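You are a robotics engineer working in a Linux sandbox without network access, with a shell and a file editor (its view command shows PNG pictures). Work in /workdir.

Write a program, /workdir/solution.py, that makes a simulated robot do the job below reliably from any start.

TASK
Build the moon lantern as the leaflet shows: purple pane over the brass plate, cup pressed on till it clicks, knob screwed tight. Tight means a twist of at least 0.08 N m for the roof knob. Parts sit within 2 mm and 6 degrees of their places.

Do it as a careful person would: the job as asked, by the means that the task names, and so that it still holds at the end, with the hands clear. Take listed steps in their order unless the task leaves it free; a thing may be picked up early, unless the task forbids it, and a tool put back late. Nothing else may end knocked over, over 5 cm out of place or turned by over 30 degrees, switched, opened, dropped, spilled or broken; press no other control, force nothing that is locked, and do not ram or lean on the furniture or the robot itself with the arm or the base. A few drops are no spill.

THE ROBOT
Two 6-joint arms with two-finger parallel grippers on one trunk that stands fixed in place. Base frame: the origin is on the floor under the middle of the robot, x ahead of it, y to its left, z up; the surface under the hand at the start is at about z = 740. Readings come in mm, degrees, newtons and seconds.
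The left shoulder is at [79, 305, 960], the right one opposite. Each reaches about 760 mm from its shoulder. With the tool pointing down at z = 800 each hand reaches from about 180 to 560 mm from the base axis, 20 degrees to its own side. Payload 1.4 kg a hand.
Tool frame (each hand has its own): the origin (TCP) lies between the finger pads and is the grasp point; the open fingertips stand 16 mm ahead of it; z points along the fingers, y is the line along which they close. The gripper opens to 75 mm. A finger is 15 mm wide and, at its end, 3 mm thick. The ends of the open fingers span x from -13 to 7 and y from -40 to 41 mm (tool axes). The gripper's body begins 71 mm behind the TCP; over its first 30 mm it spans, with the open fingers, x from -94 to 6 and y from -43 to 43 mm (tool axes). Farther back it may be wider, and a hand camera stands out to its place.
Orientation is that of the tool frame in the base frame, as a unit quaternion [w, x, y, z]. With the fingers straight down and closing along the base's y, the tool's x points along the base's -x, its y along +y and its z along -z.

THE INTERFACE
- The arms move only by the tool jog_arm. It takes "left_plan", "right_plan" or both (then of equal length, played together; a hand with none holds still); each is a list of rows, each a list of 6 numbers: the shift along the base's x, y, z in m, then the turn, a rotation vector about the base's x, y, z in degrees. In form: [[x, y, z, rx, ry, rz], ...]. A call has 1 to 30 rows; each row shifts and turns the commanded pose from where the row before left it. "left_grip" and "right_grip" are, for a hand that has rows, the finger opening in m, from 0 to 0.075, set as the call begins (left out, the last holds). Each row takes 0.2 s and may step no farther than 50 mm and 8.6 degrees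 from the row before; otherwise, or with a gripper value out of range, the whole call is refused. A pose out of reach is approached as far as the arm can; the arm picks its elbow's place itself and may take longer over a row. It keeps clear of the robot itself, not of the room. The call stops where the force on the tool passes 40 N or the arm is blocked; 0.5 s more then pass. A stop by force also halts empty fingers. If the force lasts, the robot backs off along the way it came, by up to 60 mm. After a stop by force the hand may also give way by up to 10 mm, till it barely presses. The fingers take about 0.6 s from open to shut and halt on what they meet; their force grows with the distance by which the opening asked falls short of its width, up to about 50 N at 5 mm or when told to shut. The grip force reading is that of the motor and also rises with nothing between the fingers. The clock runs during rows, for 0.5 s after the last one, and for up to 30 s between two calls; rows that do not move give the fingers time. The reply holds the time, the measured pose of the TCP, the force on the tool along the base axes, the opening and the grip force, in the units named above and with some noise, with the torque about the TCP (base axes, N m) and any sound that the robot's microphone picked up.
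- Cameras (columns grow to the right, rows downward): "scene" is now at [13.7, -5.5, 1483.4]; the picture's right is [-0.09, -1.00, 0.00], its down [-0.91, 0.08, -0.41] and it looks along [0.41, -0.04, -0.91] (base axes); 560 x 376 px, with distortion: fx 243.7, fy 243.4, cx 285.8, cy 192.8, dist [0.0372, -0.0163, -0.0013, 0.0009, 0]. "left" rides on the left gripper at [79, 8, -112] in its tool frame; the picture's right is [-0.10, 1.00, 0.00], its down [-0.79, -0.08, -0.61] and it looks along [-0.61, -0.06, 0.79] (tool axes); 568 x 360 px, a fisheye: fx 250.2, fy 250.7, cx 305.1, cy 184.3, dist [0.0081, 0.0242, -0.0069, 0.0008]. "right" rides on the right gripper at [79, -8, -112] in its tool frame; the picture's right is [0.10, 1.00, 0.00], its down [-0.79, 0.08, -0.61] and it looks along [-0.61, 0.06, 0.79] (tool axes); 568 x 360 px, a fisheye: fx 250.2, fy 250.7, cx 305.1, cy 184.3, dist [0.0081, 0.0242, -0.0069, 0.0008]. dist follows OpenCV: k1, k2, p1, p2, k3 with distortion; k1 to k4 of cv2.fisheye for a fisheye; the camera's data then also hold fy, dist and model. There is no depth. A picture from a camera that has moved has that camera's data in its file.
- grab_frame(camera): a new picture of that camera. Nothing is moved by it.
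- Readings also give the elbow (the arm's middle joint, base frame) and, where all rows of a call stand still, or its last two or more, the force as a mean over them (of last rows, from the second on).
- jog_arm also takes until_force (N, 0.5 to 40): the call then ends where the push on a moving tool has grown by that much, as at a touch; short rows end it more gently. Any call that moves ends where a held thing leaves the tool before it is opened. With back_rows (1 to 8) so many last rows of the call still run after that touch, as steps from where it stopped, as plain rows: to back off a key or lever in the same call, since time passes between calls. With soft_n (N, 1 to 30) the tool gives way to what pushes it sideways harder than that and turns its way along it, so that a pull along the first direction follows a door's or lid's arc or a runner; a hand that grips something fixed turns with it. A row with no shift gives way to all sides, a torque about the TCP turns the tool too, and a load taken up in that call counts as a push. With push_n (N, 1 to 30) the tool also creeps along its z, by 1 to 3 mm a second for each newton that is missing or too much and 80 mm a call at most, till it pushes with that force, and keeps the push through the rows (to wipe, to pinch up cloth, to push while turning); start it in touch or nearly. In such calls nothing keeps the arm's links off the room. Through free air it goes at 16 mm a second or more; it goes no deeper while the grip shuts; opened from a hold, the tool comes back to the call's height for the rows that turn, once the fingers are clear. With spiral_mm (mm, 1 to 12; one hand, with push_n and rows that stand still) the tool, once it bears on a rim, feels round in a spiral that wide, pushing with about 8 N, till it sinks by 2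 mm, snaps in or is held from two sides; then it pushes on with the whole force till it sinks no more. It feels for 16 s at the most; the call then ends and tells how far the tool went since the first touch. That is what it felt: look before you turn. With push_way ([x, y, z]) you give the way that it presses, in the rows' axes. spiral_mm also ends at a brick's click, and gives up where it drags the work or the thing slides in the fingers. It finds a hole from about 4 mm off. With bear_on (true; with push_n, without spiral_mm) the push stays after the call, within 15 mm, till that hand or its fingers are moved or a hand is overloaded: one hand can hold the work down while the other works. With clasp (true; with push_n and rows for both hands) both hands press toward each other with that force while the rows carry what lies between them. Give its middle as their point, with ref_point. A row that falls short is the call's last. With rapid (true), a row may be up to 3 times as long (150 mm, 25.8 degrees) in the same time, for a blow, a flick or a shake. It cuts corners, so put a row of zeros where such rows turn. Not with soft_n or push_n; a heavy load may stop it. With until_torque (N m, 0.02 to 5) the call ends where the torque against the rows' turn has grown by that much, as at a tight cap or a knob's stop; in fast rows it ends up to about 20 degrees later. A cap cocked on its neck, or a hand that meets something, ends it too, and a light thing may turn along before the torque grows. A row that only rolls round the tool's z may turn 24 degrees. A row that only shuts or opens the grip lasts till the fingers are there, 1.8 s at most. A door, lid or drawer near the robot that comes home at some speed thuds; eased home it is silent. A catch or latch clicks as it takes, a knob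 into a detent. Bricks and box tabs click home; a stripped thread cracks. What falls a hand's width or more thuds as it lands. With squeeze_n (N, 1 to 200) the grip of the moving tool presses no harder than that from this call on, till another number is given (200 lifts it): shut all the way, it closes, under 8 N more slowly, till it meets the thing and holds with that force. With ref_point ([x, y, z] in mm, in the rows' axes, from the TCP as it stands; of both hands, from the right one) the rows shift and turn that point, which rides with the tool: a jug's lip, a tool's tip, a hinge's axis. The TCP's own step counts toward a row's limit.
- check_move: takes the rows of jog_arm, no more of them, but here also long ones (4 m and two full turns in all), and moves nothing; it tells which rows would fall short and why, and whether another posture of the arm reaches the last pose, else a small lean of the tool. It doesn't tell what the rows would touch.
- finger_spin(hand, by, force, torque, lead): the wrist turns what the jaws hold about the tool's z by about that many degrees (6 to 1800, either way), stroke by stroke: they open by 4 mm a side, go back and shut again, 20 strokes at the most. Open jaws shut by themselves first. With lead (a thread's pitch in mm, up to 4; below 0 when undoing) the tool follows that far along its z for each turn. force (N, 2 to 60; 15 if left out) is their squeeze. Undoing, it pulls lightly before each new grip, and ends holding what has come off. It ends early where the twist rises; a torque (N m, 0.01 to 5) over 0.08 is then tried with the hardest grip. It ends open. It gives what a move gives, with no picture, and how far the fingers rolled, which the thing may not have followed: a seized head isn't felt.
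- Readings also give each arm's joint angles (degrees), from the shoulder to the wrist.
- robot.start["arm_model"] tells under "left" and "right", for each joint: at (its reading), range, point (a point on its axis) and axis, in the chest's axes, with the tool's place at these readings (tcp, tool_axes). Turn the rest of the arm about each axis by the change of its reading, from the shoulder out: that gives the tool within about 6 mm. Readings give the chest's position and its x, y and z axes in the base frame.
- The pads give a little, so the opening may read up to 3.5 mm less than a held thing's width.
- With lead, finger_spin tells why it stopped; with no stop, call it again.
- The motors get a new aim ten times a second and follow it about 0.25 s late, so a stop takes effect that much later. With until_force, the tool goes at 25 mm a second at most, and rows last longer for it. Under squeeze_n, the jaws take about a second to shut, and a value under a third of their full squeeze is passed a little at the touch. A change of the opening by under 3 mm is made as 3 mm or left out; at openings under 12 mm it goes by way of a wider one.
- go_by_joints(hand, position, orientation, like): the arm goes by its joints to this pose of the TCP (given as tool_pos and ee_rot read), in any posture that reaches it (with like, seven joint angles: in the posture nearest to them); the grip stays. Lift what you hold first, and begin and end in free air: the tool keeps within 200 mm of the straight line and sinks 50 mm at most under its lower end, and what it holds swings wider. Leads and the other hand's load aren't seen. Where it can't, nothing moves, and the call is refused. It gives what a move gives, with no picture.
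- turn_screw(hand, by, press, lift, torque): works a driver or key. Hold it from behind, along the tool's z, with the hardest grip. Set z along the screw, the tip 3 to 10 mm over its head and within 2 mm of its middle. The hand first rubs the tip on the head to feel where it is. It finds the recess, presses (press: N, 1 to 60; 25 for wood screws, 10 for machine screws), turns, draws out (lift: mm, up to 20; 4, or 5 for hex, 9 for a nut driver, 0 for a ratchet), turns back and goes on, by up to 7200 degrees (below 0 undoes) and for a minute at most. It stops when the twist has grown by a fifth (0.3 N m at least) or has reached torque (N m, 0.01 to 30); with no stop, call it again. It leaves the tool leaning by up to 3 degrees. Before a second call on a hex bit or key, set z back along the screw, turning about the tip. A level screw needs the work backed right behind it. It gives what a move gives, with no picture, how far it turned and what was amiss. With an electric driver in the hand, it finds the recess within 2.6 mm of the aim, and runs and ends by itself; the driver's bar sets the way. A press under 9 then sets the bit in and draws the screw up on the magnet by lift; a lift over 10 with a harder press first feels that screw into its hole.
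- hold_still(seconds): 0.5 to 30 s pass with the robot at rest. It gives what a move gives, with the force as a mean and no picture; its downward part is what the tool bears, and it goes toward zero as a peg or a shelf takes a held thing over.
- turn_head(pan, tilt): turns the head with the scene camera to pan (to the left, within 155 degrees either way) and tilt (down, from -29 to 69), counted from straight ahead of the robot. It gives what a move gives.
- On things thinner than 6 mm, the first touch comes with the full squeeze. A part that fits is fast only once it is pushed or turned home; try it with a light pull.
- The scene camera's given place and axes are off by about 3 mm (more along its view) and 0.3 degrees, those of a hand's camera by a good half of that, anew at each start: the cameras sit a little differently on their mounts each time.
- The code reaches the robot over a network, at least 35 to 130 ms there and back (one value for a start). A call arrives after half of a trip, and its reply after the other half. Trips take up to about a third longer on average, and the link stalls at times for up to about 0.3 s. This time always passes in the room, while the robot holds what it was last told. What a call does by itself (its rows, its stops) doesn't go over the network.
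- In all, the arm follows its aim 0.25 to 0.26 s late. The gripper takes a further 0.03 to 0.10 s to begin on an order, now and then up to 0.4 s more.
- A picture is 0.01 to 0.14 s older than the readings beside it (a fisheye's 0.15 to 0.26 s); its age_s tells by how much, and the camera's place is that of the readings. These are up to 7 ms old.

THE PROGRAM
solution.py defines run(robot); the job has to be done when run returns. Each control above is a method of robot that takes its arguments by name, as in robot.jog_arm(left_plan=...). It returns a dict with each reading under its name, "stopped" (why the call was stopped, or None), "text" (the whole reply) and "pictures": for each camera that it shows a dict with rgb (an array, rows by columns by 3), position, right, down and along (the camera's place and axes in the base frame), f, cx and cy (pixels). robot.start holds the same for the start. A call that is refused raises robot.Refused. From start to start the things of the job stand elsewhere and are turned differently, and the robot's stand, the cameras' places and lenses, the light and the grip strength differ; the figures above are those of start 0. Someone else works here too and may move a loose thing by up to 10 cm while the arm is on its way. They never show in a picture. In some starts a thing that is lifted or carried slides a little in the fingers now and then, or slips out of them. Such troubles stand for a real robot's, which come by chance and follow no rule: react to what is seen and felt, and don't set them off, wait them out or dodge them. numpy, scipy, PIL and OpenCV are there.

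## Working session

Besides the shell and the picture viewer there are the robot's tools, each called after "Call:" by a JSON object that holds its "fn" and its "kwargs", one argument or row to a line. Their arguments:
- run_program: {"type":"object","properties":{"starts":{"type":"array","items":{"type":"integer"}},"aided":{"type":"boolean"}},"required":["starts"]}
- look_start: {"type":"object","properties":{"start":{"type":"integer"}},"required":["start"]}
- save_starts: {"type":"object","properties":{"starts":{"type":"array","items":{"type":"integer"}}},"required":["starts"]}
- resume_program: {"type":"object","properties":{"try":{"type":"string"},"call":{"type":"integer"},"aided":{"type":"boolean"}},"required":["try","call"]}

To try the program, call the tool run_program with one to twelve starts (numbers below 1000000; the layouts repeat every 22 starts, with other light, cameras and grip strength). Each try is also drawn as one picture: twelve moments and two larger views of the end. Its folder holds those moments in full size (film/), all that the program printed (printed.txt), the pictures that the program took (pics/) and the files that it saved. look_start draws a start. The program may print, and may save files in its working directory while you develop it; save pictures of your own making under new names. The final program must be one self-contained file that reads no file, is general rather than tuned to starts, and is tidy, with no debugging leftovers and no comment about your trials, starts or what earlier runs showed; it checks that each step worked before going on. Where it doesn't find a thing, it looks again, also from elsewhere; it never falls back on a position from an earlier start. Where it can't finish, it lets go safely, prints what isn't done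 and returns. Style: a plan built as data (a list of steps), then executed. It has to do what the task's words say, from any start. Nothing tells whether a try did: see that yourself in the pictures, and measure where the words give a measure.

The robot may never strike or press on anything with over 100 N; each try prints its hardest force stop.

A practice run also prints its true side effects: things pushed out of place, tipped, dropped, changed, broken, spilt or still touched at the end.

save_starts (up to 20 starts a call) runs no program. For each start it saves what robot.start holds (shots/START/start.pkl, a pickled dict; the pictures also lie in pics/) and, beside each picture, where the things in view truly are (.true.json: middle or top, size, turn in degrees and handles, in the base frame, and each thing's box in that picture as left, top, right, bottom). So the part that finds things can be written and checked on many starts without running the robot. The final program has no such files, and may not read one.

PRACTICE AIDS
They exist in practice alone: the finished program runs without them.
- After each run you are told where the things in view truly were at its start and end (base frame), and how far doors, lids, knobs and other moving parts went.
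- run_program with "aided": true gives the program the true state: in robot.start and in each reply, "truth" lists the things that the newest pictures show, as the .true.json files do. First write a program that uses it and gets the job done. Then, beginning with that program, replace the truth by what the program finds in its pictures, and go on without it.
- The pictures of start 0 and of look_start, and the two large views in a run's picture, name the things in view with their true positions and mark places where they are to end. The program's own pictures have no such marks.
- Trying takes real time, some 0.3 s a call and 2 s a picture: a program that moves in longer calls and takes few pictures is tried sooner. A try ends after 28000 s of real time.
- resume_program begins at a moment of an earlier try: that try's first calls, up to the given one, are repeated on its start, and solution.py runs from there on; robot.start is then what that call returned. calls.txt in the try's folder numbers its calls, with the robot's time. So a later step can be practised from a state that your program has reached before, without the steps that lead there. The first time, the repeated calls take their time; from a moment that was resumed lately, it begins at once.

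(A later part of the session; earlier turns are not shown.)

View /workdir/v/m0.png

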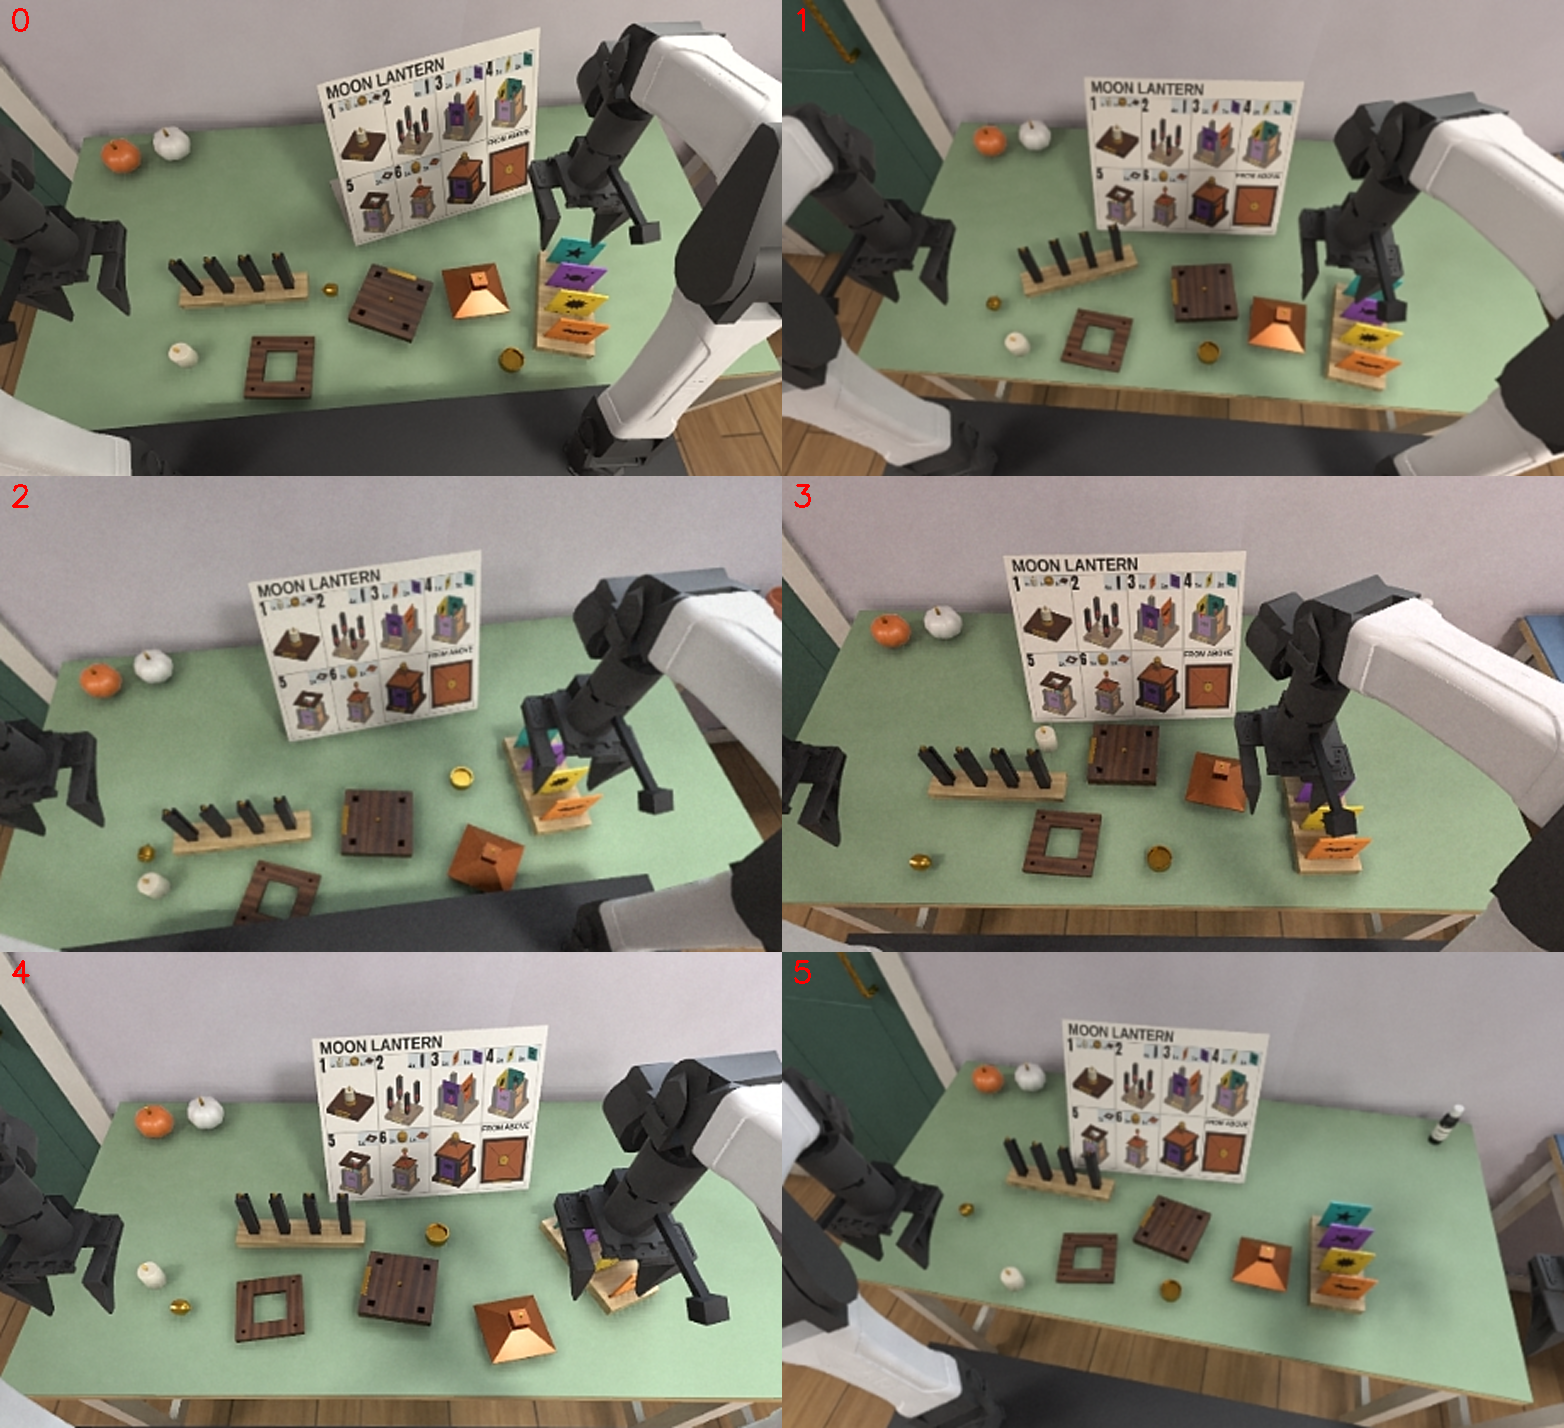

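View /workdir/v/m1.png

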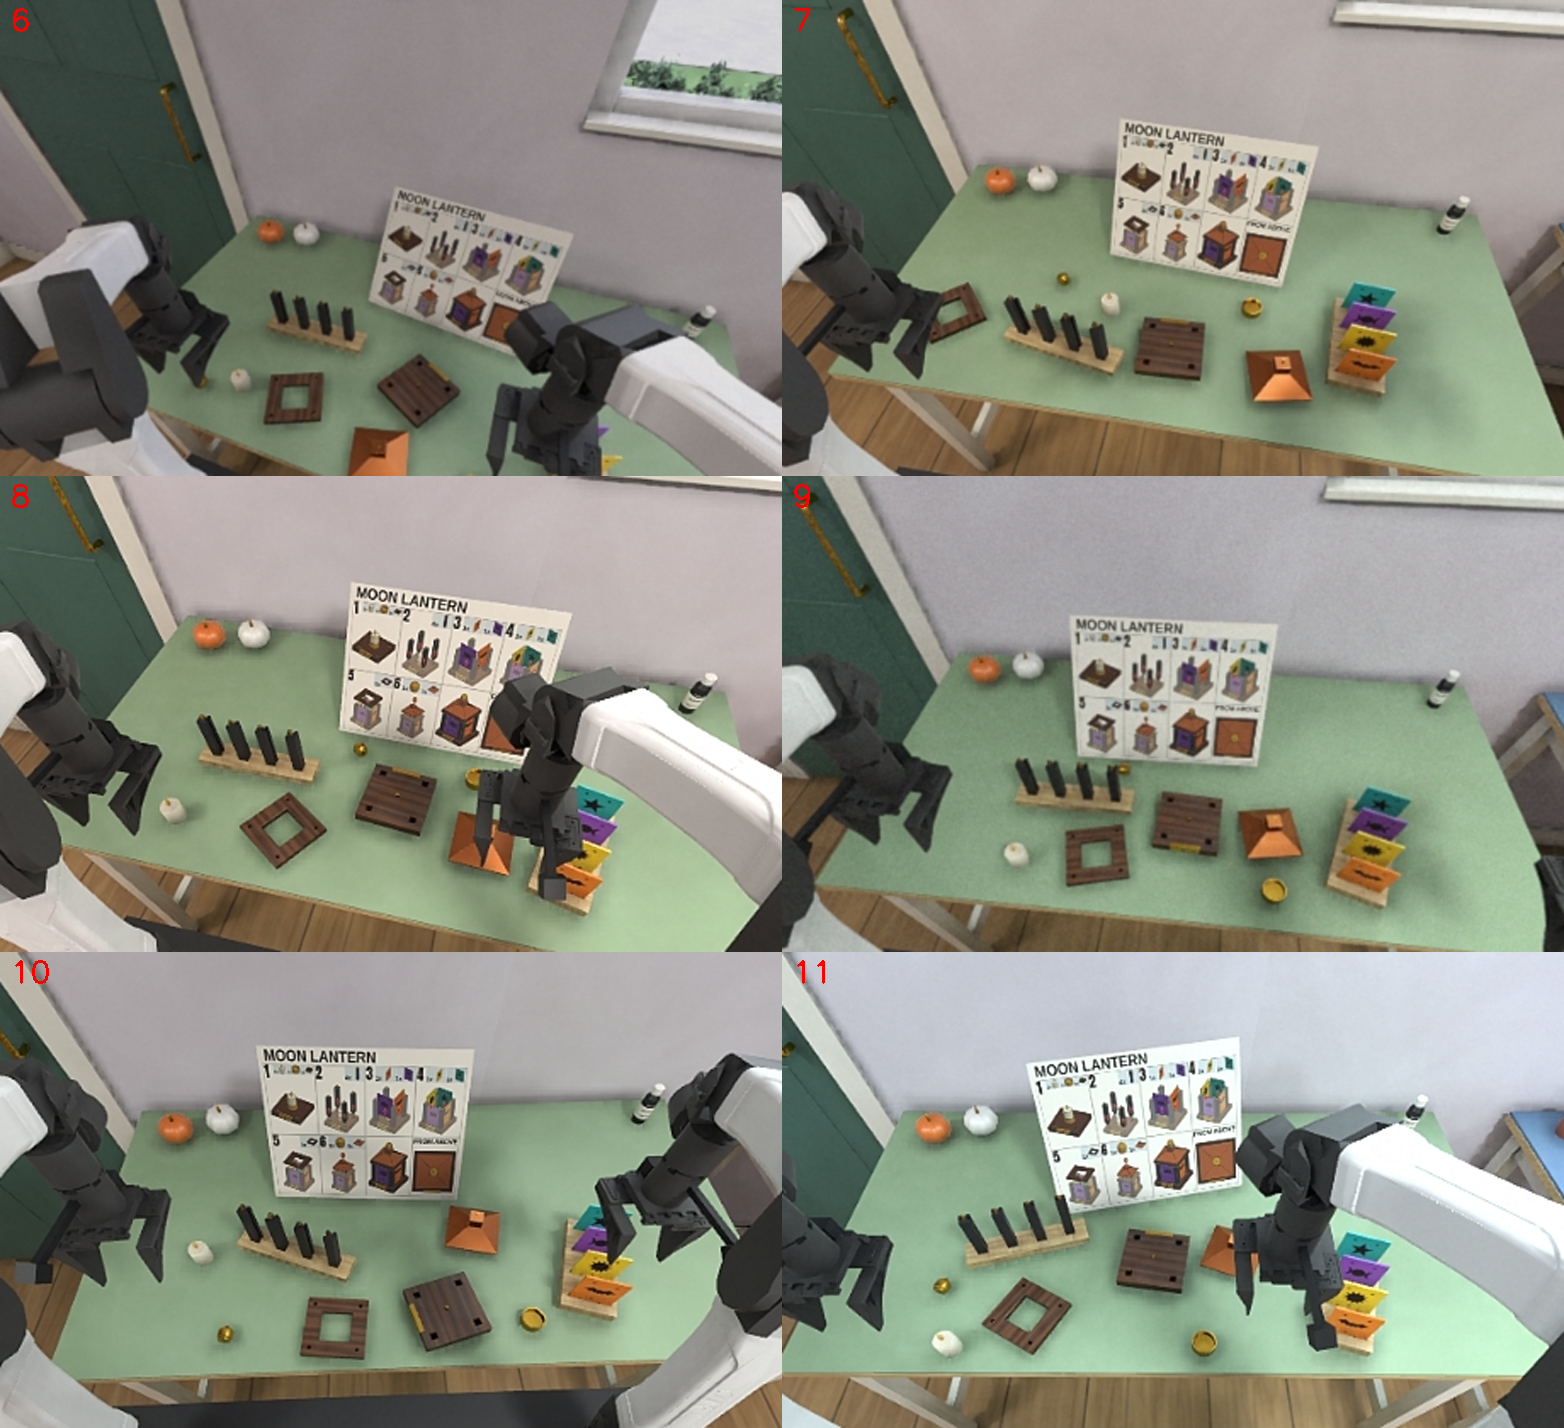

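View /workdir/v/m2.png

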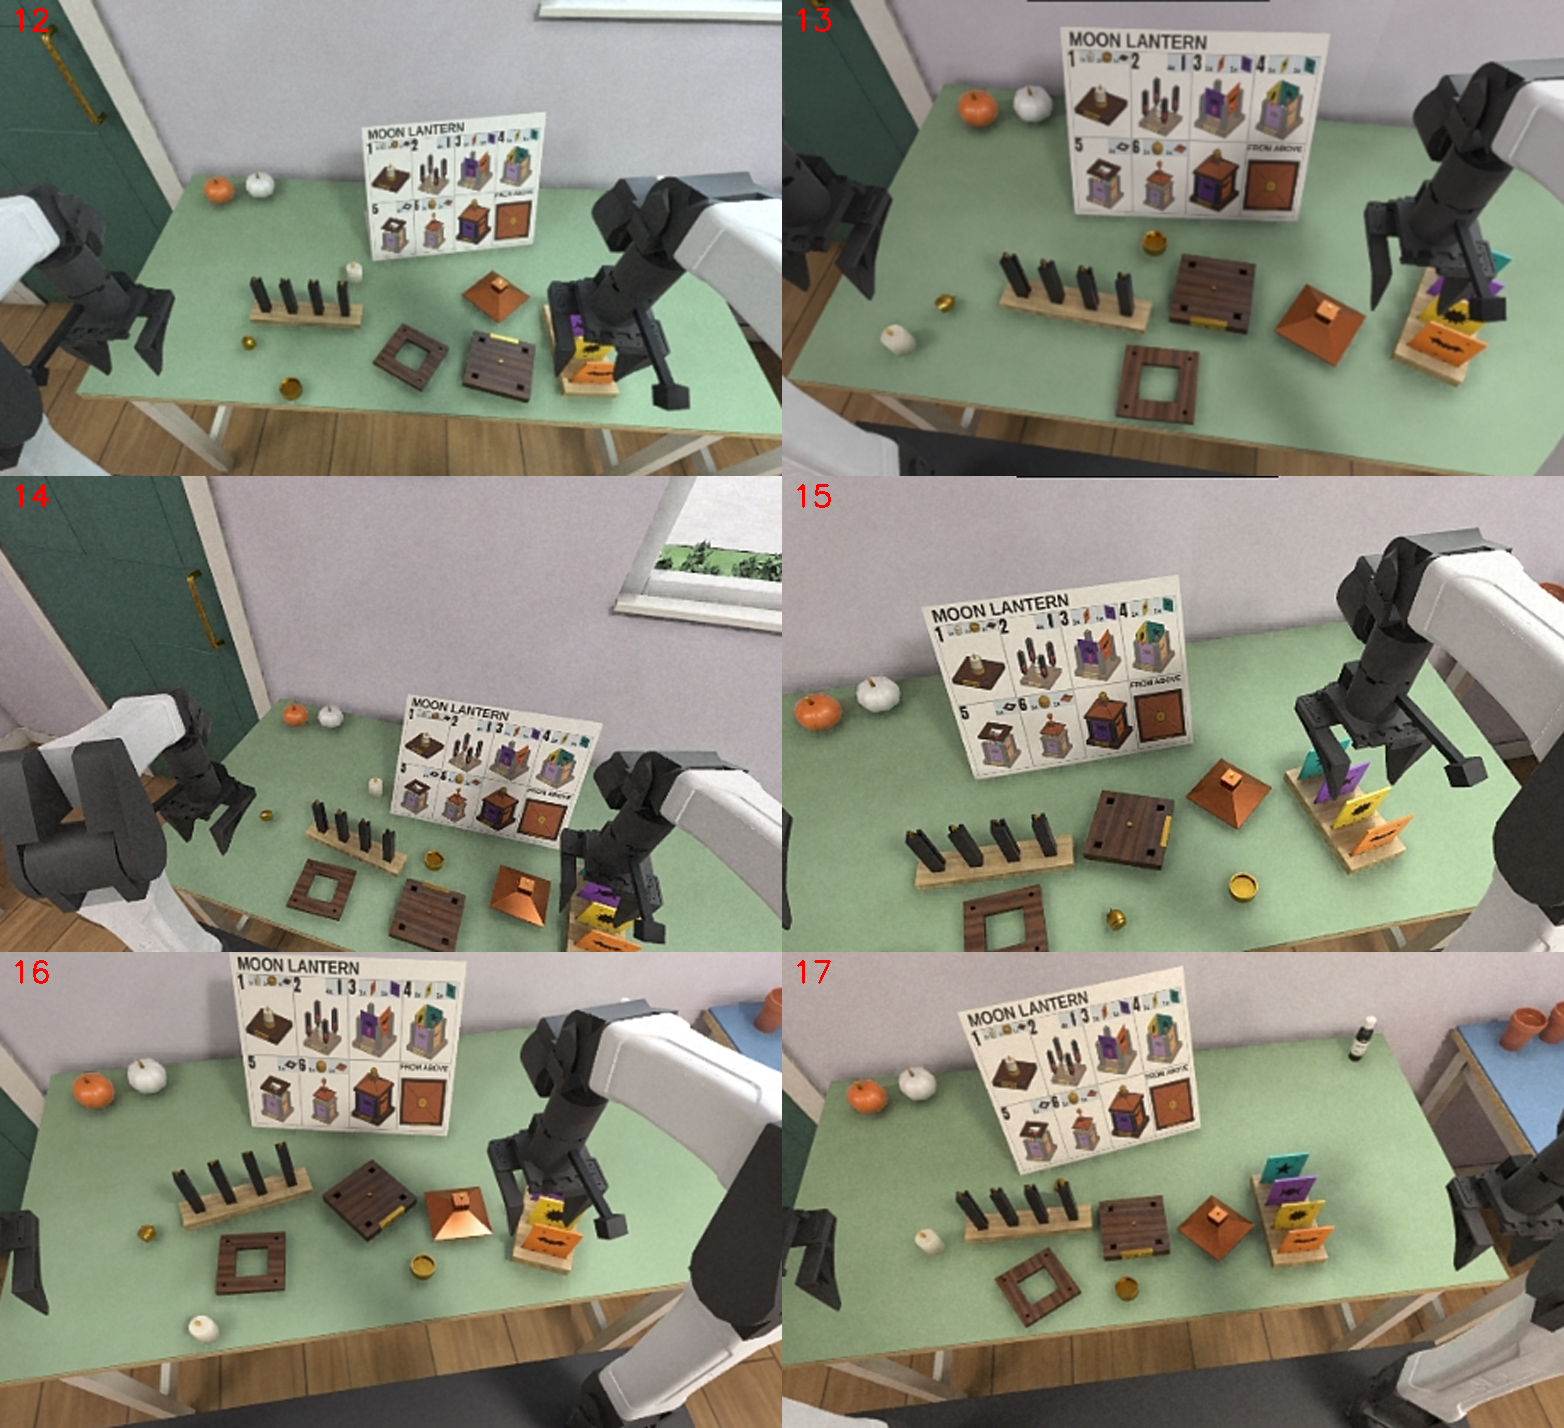

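View /workdir/v/m3.png

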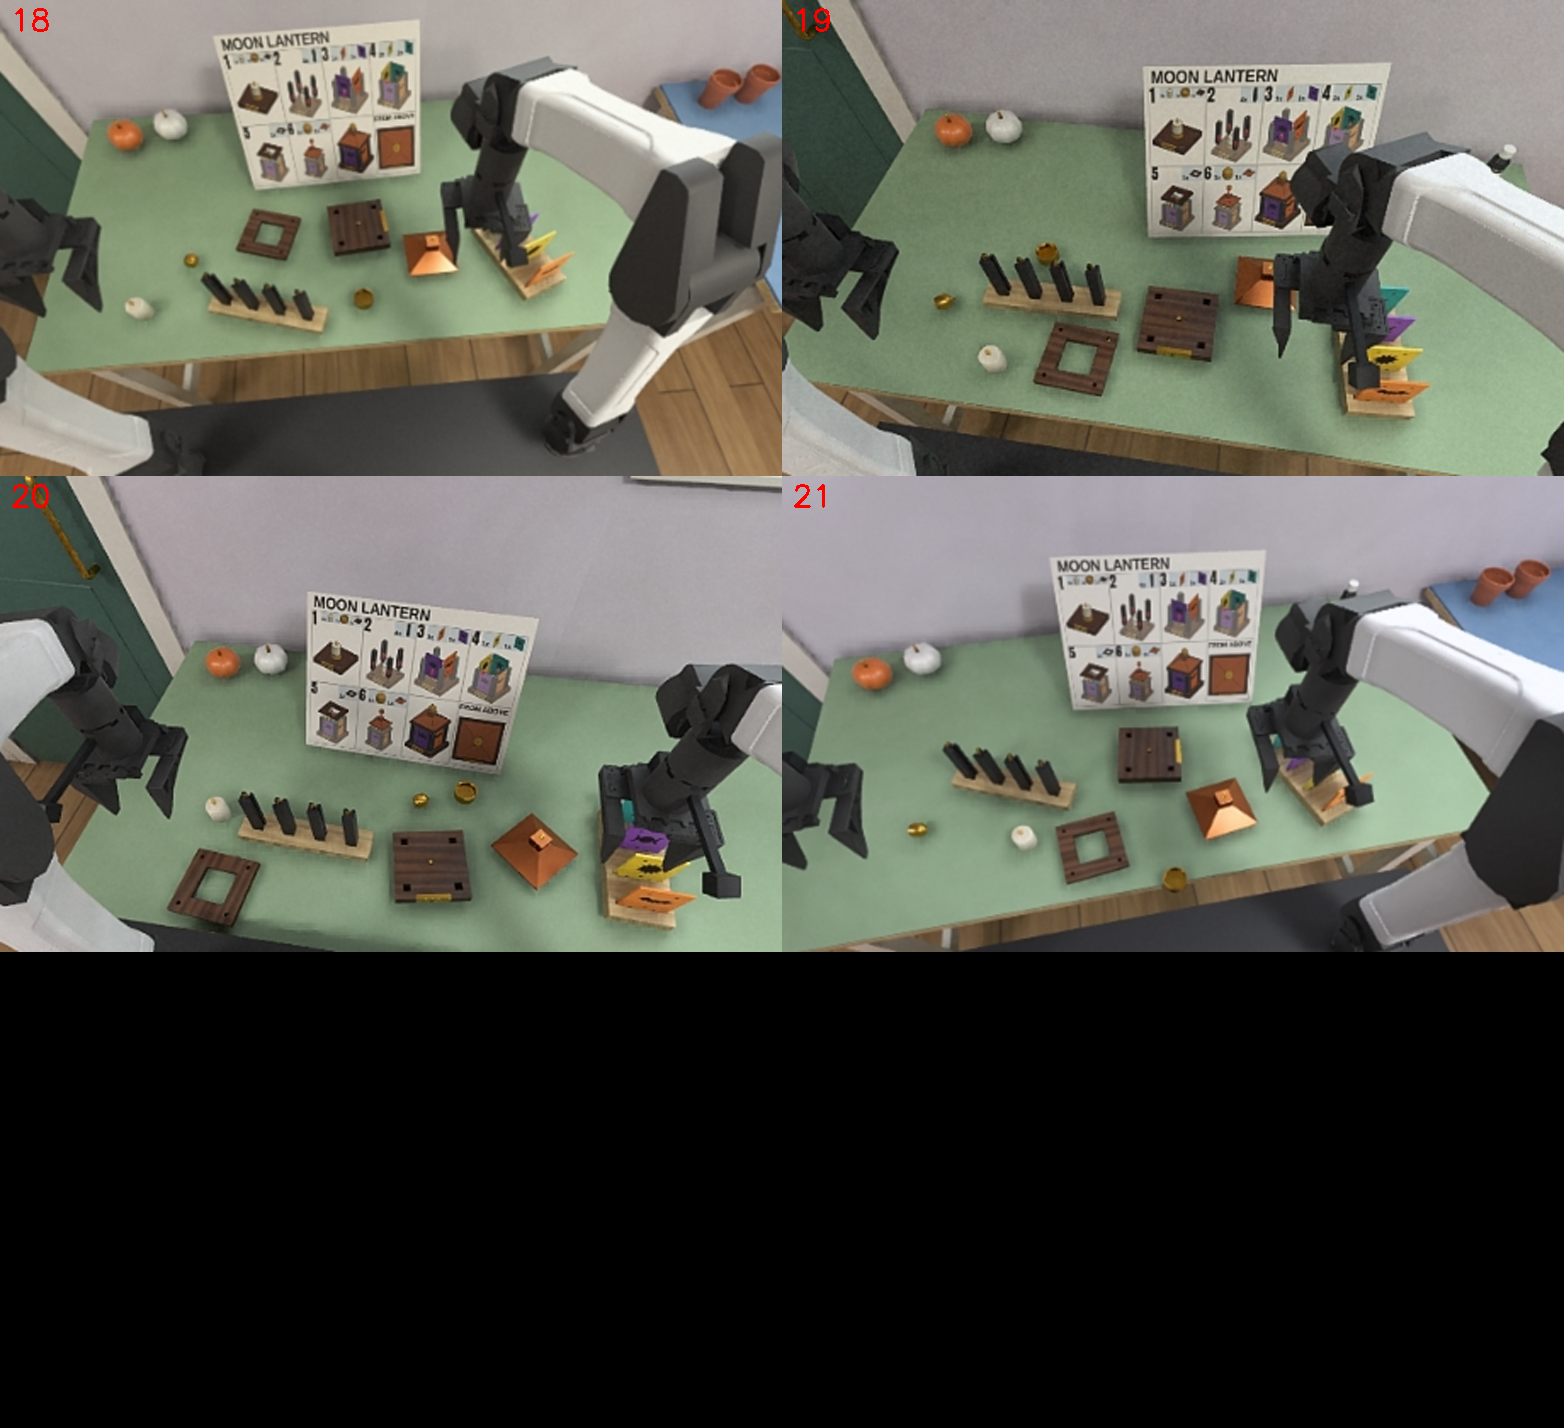

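```bash
cd /workdir; cat > explib.py <<'E'
import numpy as np, time, pickle, cv2
from scipy.spatial.transform import Rotation as Rot
DOWN=np.diag([-1.,1,-1])
def q2R(q): return Rot.from_quat([q[1],q[2],q[3],q[0]]).as_matrix()
def Rz(d): return Rot.from_euler('z',d,degrees=True).as_matrix()
def Ry(d): return Rot.from_euler('y',d,degrees=True).as_matrix()
def Rx(d): return Rot.from_euler('x',d,degrees=True).as_matrix()
class X:
    def __init__(s,robot):
        s.r=robot; s.last=robot.start; s.log=[]
        s.cmd={h:(np.array(s.last[h+'_tool_pos']),q2R(s.last[h+'_ee_rot'])) for h in('left','right')}
    def note(s,tag,r,t0):
        s.last=dict(s.last,**r)
        s.log.append((tag,{k:v for k,v in r.items()},{h:(s.cmd[h][0].copy(),s.cmd[h][1].copy()) for h in s.cmd}))
        print(tag,'real %.2f'%(time.time()-t0),'pics',list(r.get('pictures',{})),'stopped',r.get('stopped'))
    def go(s,h,p,R,grip=None,step=40,**kw):
        p0,R0=s.cmd[h]; d=np.array(p,float)-p0; w=Rot.from_matrix(R@R0.T).as_rotvec(degrees=True)
        n=int(max(1,np.ceil(np.linalg.norm(d)/step),np.ceil(np.linalg.norm(w)/8)))
        rows=[list(np.r_[d/n/1000,w/n])]*n+[[0]*6]*2
        if grip is not None: kw[h+'_grip']=grip/1000
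        t0=time.time(); r=s.r.jog_arm(**{h+'_plan':rows},**kw)
        s.cmd[h]=(np.array(p,float),R); s.note('go',r,t0)
        print('   err',np.round(np.array(r[h+'_tool_pos'])-p,1),np.round(Rot.from_matrix(q2R(r[h+'_ee_rot'])@R.T).as_rotvec(degrees=True),1),r[h+'_joint angles'],r[h+'_contact_force'])
        return r
    def grab(s,c):
        t0=time.time(); r=s.r.grab_frame(camera=c); s.note('grab '+c,r,t0); return r
    def save(s): pickle.dump(s.log,open('log.pkl','wb'))
E
cat explib.py > solution.py; cat >> solution.py <<'E'
def run(robot):
    x=X(robot)
    print([m for m in dir(robot) if not m.startswith('_')])
    r=x.go('right',[400,-200,1000],DOWN); print(r['text']); print(r.keys())
    r=x.grab('right'); print(r['text']); print(r.keys())
    r=x.go('right',[400,-100,950],Ry(-30)@DOWN); x.grab('right')
    r=x.go('right',[470,-100,930],Ry(-40)@DOWN); x.grab('right')
    r=x.go('right',[470,-190,930],Ry(-40)@DOWN); x.grab('right')
    r=x.go('right',[380,-50,850],DOWN); x.grab('right')
    r=x.go('right',[390,-50,850],Ry(20)@DOWN); x.grab('right')
    r=x.go('right',[380,-50,900],DOWN)
    r=x.go('right',[402,-220,860],DOWN); x.grab('right')
    r=x.go('right',[250,-261,820],DOWN); x.grab('right')
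    r=x.go('right',[300,-261,900],DOWN)
    r=x.go('right',[330,-380,900],DOWN); x.grab('right')
    r=x.go('left',[444,300,910],DOWN); x.grab('left')
    r=x.go('left',[470,180,910],Ry(20)@DOWN); x.grab('left')
    r=x.go('left',[428,72,910],DOWN)
    r=x.go('left',[428,72,800],DOWN); x.grab('left')
    r=x.go('left',[428,72,910],DOWN)
    r=x.go('left',[277,168,910],DOWN)
    r=x.go('left',[277,168,820],DOWN); x.grab('left')
    r=x.go('left',[309,343,850],DOWN); x.grab('left')
    print(robot.check_move(left_plan=[[0.1,0,0,0,0,0],[0.3,0,0,0,0,0]])['text'])
    x.save()
E
```

```text
(no output)
```

Call:
{"fn": "run_program", "kwargs": {
  "starts": [0],
  "aided": true
}}

```text
start 0: the program ran to its end; ended at 34 s after 34 calls; force stops 0; side effects: none; picture: runs/003_start0/film.png
truly, at the start (base frame, mm): lantern base middle [391.0, -50.0, 754.0], turned 65.0 degrees; battery candle middle [309.0, 343.0, 771.0], turned -12.0 degrees; grooved post middle [444.0, 329.0, 809.0], turned -91.0 degrees; grooved post middle [444.0, 269.0, 809.0], turned -1.0 degrees; grooved post middle [443.0, 209.0, 809.0], turned -91.0 degrees; grooved post middle [442.0, 149.0, 809.0], turned -1.0 degrees; lantern pane middle [384.0, -394.0, 797.0], turned -105.0 degrees; lantern pane middle [276.0, -365.0, 797.0], turned -105.0 degrees; lantern pane middle [438.0, -409.0, 797.0], turned -105.0 degrees; lantern pane middle [330.0, -380.0, 797.0], turned -105.0 degrees; lantern crown middle [277.0, 168.0, 746.0], turned -95.0 degrees; lantern roof middle [402.0, -220.0, 773.0], turned -86.0 degrees; candle cup middle [250.0, -261.0, 750.0], turned 2.0 degrees; roof knob middle [428.0, 72.0, 754.0], turned 83.0 degrees; pane holder middle [359.0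, -388.0, 752.0], turned -105.0 degrees; post holder middle [443.0, 239.0, 750.0], turned -91.0 degrees
truly, at the end (base frame, mm): lantern base middle [391.0, -50.0, 754.0], turned 65.0 degrees; battery candle middle [309.0, 343.0, 771.0], turned -12.0 degrees; grooved post middle [444.0, 329.0, 809.0], turned -91.0 degrees; grooved post middle [444.0, 269.0, 809.0], turned -1.0 degrees; grooved post middle [443.0, 209.0, 809.0], turned -91.0 degrees; grooved post middle [442.0, 149.0, 809.0], turned -1.0 degrees; lantern pane middle [384.0, -394.0, 797.0], turned -105.0 degrees; lantern pane middle [276.0, -365.0, 797.0], turned -105.0 degrees; lantern pane middle [438.0, -409.0, 797.0], turned -105.0 degrees; lantern pane middle [330.0, -380.0, 797.0], turned -105.0 degrees; lantern crown middle [277.0, 168.0, 746.0], turned -95.0 degrees; lantern roof middle [402.0, -220.0, 773.0], turned -86.0 degrees; candle cup middle [250.0, -261.0, 750.0], turned 2.0 degrees; roof knob middle [428.0, 72.0, 754.0], turned 83.0 degrees; pane holder middle [359.0, -388.0, 752.0], turned -105.0 degrees; post holder middle [443.0, 239.0, 750.0], turned -91.0 degrees
e
   err [7.  3.3 0.8] [ 0.9 -6.2 -0.4] [30.8, 61.2, 0.0, 45.5, 84.8, 82.2, 30.3] [-11.8, -5.7, -0.5]
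grab right real 1.80 pics ['right'] stopped None
go real 1.33 pics [] stopped None
   err [-5.4 -0.2 -4. ] [ 0.2 -1.4  0.2] [35.1, 37.7, 0.0, 73.3, 67.7, 90.6, 34.9] [5.8, 4.4, 1.3]
go real 1.60 pics [] stopped None
   err [-4.8 -0.7 -7.6] [-0.6 -0.9 -0.9] [11.9, 30.1, 0.0, 95.8, 53.3, 90.7, 12.9] [8.2, 1.4, -0.2]
grab right real 1.36 pics ['right'] stopped None
go real 1.52 pics [] stopped None
   err [-3.7 -0.5 -2. ] [-0.3 -1.5 -0.5] [9.9, 3.5, 0.0, 140.9, 34.3, 90.7, 10.3] [5.1, 2.2, 0.1]
grab right real 1.84 pics ['right'] stopped None
go real 1.49 pics [] stopped None
   err [-5.1  0.8 -4.7] [-0.3 -2.4 -0.5] [8.5, 3.2, 0.0, 120.6, 53.9, 90.7, 8.9] [-3.0, 1.8, -2.8]
go real 1.39 pics [] stopped None
   err [-5.6 -0.7 -1.3] [-0.9 -3.  -0.8] [-14.8, 10.1, 0.0, 112.0, 54.8, 90.1, -14.0] [-6.7, 1.8, -1.6]
grab right real 1.40 pics ['right'] stopped None
go real 1.57 pics [] stopped None
   err [-3.3  2.3  1.7] [ 0.   0.  -0.7] [-0.2, 35.5, 0.0, 73.5, 71.0, 90.0, -1.0] [-9.1, 0.0, -2.8]
grab left real 1.64 pics ['left'] stopped None
go real 0.80 pics [] stopped None
   err [-11.   69.9   0.7] [  0.  -13.9  -1.3] [6.5, 49.0, 0.0, 52.0, 85.1, 89.7, 5.1] [-13.0, 1.4, -2.9]
grab left real 1.11 pics ['left'] stopped None
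go real 0.99 pics [] stopped None
   err [-17.6  65.6  -6. ] [-0.1 -9.9 -0.8] [23.9, 27.0, 0.0, 87.5, 56.4, 93.8, 22.8] [8.0, -2.4, 1.0]
go real 1.08 pics [] stopped None
   err [-14.3  64.8   6.4] [ -0.8 -11.6  -0.6] [23.9, 33.7, 0.0, 100.8, 34.5, 93.9, 22.9] [0.3, -1.1, 1.3]
grab left real 1.30 pics ['left'] stopped None
go real 1.11 pics [] stopped None
   err [-17.2  66.1  -8.5] [ -0.5 -10.8  -0.7] [23.9, 26.3, 0.0, 89.0, 54.6, 93.9, 22.9] [-1.3, -0.1, -2.7]
go real 1.77 pics [] stopped None
   err [-10.8  65.6   1.5] [  0.1 -12.1   0.5] [17.3, -12.0, 0.0, 130.1, 50.4, 93.7, 17.3] [3.4, -2.9, 2.3]
go real 1.09 pics [] stopped None
   err [-13.4  66.2   4. ] [  0.2 -11.8   0.5] [17.3, -2.2, 0.0, 144.1, 26.9, 93.7, 17.3] [-0.7, -2.0, 2.3]
grab left real 1.21 pics ['left'] stopped None
go real 1.28 pics [] stopped None
   err [-17.   70.5  -1.9] [  0.9 -11.8   0.8] [-24.8, 3.5, 0.0, 131.6, 33.8, 85.9, -23.6] [-5.3, -3.0, 0.0]
grab left real 1.53 pics ['left'] stopped None
left hand would fall short: row 2 (row 2: the arm can't take that pose from this posture; short by 119.0 mm and 0.0 degrees; no clear posture reaches the last pose from here)
```

```bash
cd /workdir; ls runs/003_start0 runs/003_start0/pics; head -75 runs/003_start0/printed.txt | cut -c1-400; cat runs/003_start0/calls.txt | cut -c1-250 | sed -n 18,26p
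```

```text
runs/003_start0:
calls.txt
film
film.png
log.pkl
pics
printed.txt
solution.py

runs/003_start0/pics:
000_left.json
000_left.png
000_right.json
000_right.png
000_scene.json
000_scene.png
002_right.json
002_right.png
004_right.json
004_right.png
007_right.json
007_right.png
009_right.json
009_right.png
011_right.json
011_right.png
014_right.json
014_right.png
017_right.json
017_right.png
020_right.json
020_right.png
023_right.json
023_right.png
026_left.json
026_left.png
028_left.json
028_left.png
031_left.json
031_left.png
036_left.json
036_left.png
039_left.json
039_left.png
['Refused', 'start']
go real 1.26 pics [] stopped None
   err [1.3 1.6 1.4] [ 1.1 -0.9  0.5] [14.5, 28.7, 0.0, 63.4, 86.8, 89.2, 14.0] [-9.9, -3.9, -5.7]
time_s: 1.8
left_tool_pos: [307.0, 375.9, 960.5]
left_ee_rot: [-0.011, -0.006, 1.0, -0.002]
left_contact_force: [-0.8, -1.1, -0.2]
left_mean force: [0.0, 0.08, 0.21]
left_ft_torque: [0.01, 0.02, 0.0]
left_width: 75.0
left_gripper_force: 0.1
left_joint angles: [-14.6, 7.7, 0.0, 101.1, 72.6, 90.1, -13.9]
left_elbow: [113.1, 313.9, 1222.2]
right_tool_pos: [401.3, -198.4, 1001.4]
right_ee_rot: [0.008, -0.004, 1.0, 0.01]
right_contact_force: [-9.9, -3.9, -5.7]
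right_mean force: [-8.56, -2.46, -4.4]
right_ft_torque: [0.12, -0.1, 0.1]
right_width: 75.0
right_gripper_force: 0.1
right_joint angles: [14.5, 28.7, 0.0, 63.4, 86.8, 89.2, 14.0]
right_elbow: [201.9, -263.0, 1190.9]
right joints allow a turn about the tool's z of: [100.0, -140.0]
chest position: [0.1, -0.0, 960.1]
chest axes: [[1.0, 0.0, 0.0], [0.0, 1.0, 0.0], [0.0, 0.0, 1.0]]
head pan, tilt: [-5.3, 65.6]
dict_keys(['stopped', 'text', 'time_s', 'left_tool_pos', 'left_ee_rot', 'left_contact_force', 'left_mean force', 'left_ft_torque', 'left_width', 'left_gripper_force', 'left_joint angles', 'left_elbow', 'right_tool_pos', 'right_ee_rot', 'right_contact_force', 'right_mean force', 'right_ft_torque', 'right_width', 'right_gripper_force', 'right_joint angles', 'right_elbow', "right joints allow a turn 
grab right real 1.53 pics ['right'] stopped None
taken
dict_keys(['stopped', 'text', 'taken', 'truth', 'pictures'])
go real 1.63 pics [] stopped None
   err [-2.2  1.5 -5.8] [-0.3  1.9  0.6] [34.1, 13.3, 0.0, 99.0, 43.8, 105.2, 30.1] [6.2, 5.0, 1.0]
grab right real 1.53 pics ['right'] stopped None
go real 1.16 pics [] stopped None
   err [-3.5  3.7  6.5] [1.1 0.2 0.4] [31.0, 17.8, 0.0, 99.6, 26.6, 108.2, 25.0] [0.5, 0.1, 2.4]
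grab right real 1.68 pics ['right'] stopped None
go real 1.23 pics [] stopped None
   err [ 1.1 -1.1 -5.5] [-0.6  1.1 -1.1] [18.2, 11.8, 0.0, 109.9, 21.1, 102.3, 14.8] [7.0, 3.4, 0.7]
grab right real 1.35 pics ['right'] stopped None
go real 1.48 pics [] stopped None
   err [ 0.2 -5.6 -0.5] [-0.7 -1.   0.2] [34.3, 41.2, 0.0, 78.2, 60.1, 91.1, 34.0] [-7.5, -4.8, -0.6]
grab right real 1.45 pics ['right'] stopped None
go real 1.13 pics [] stopped None
   err [7.  3.3 0.8] [ 0.9 -6.2 -0.4] [30.8, 61.2, 0.0, 45.5, 84.8, 82.2, 30.3] [-11.8, -5.7, -0.5]
grab right real 1.80 pics ['right'] stopped None
go real 1.33 pics [] stopped None
   err [-5.4 -0.2 -4. ] [ 0.2 -1.4  0.2] [35.1, 37.7, 0.0, 73.3, 67.7, 90.6, 34.9] [5.8, 4.4, 1.3]
go real 1.60 pics [] stopped None
   err [-4.8 -0.7 -7.6] [-0.6 -0.9 -0.9] [11.9, 30.1, 0.0, 95.8, 53.3, 90.7, 12.9] [8.2, 1.4, -0.2]
grab right real 1.36 pics ['right'] stopped None
go real 1.52 pics [] stopped None
   err [-3.7 -0.5 -2. ] [-0.3 -1.5 -0.5] [9.9, 3.5, 0.0, 140.9, 34.3, 90.7, 10.3] [5.1, 2.2, 0.1]
grab right real 1.84 pics ['right'] stopped None
go real 1.49 pics [] stopped None
   err [-5.1  0.8 -4.7] [-0.3 -2.4 -0.5] [8.5, 3.2, 0.0, 120.6, 53.9, 90.7, 8.9] [-3.0, 1.8, -2.8]
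go real 1.39 pics [] stopped None
   err [-5.6 -0.7 -1.3] [-0.9 -3.  -0.8] [-14.8, 10.1, 0.0, 112.0, 54.8, 90.1, -14.0] [-6.7, 1.8, -1.6]
grab right real 1.40 pics ['right'] stopped None
go real 1.57 pics [] stopped None
   err [-3.3  2.3  1.7] [ 0.   0.  -0.7] [-0.2, 35.5, 0.0, 73.5, 71.0, 90.0, -1.0] [-9.1, 0.0, -2.8]
grab left real 1.64 pics ['left'] stopped None
go real 0.80 pics [] stopped None
   err [-11.   69.9   0.7] [  0.  -13.9  -1.3] [6.5, 49.0, 0.0, 52.0, 85.1, 89.7, 5.1] [-13.0, 1.4, -2.9]
grab left real 1.11 pics ['left'] stopped None
go real 0.99 pics [] stopped None
   err [-17.6  65.6  -6. ] [-0.1 -9.9 -0.8] [23.9, 27.0, 0.0, 87.5, 56.4, 93.8, 22.8] [8.0, -2.4, 1.0]
go real 1.08 pics [] stopped None
   err [-14.3  64.8   6.4] [ -0.8 -11.6  -0.6] [23.9, 33.7, 0.0, 100.8, 34.5, 93.9, 22.9] [0.3, -1.1, 1.3]
grab left real 1.30 pics ['left'] stopped None
go real 1.11 pics [] stopped None
   err [-17.2  66.1  -8.5] [ -0.5 -10.8  -0.7] [23.9, 26.3, 0.0, 89.0, 54.6, 93.9, 22.9] [-1.3, -0.1, -2.7]
go real 1.77 pics [] stopped None
   err [-10.8  65.6   1.5] [  0.1 -12.1   0.5] [17.3, -12.0, 0.0, 130.1, 50.4, 93.7, 17.3] [3.4, -2.9, 2.3]
go real 1.09 pics [] stopped None
   err [-13.4  66.2   4. ] [  0.2 -11.8   0.5] [17.3, -2.2, 0.0, 144.1, 26.9, 93.7, 17.3] [-0.7, -2.0, 2.3]
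18 18.5 s jog_arm
19 20.3 s jog_arm
20 20.4 s grab_frame
21 22.4 s jog_arm
22 22.4 s grab_frame
23 23.4 s jog_arm
24 23.5 s grab_frame
25 25.1 s jog_arm
26 26.7 s jog_arm
```

```bash
cd /workdir; cat > mont.py <<'E'
import sys,cv2,numpy as np
# mont.py out scale cols files...
o,s,c=sys.argv[1],float(sys.argv[2]),int(sys.argv[3])
ims=[]
for f in sys.argv[4:]:
    i=cv2.imread(f); i=cv2.resize(i,(int(568*s),int(360*s)),interpolation=cv2.INTER_CUBIC if s>1 else cv2.INTER_AREA)
    cv2.putText(i,f.split('/')[-1][:-4],(5,18),0,0.6,(0,255,255),2); ims.append(i)
while len(ims)%c: ims.append(ims[0]*0)
cv2.imwrite(o,np.vstack([np.hstack(ims[i:i+c]) for i in range(0,len(ims),c)]))
E
P=runs/003_start0/pics; python3 mont.py v/a.png 1.4 2 $P/007_right.png $P/009_right.png $P/011_right.png $P/014_right.png $P/017_right.png $P/020_right.png;  python3 mont.py v/b.png 1.4 2 $P/023_right.png $P/026_left.png $P/028_left.png $P/031_left.png $P/036_left.png $P/039_left.png
```

```text
(no output)
```

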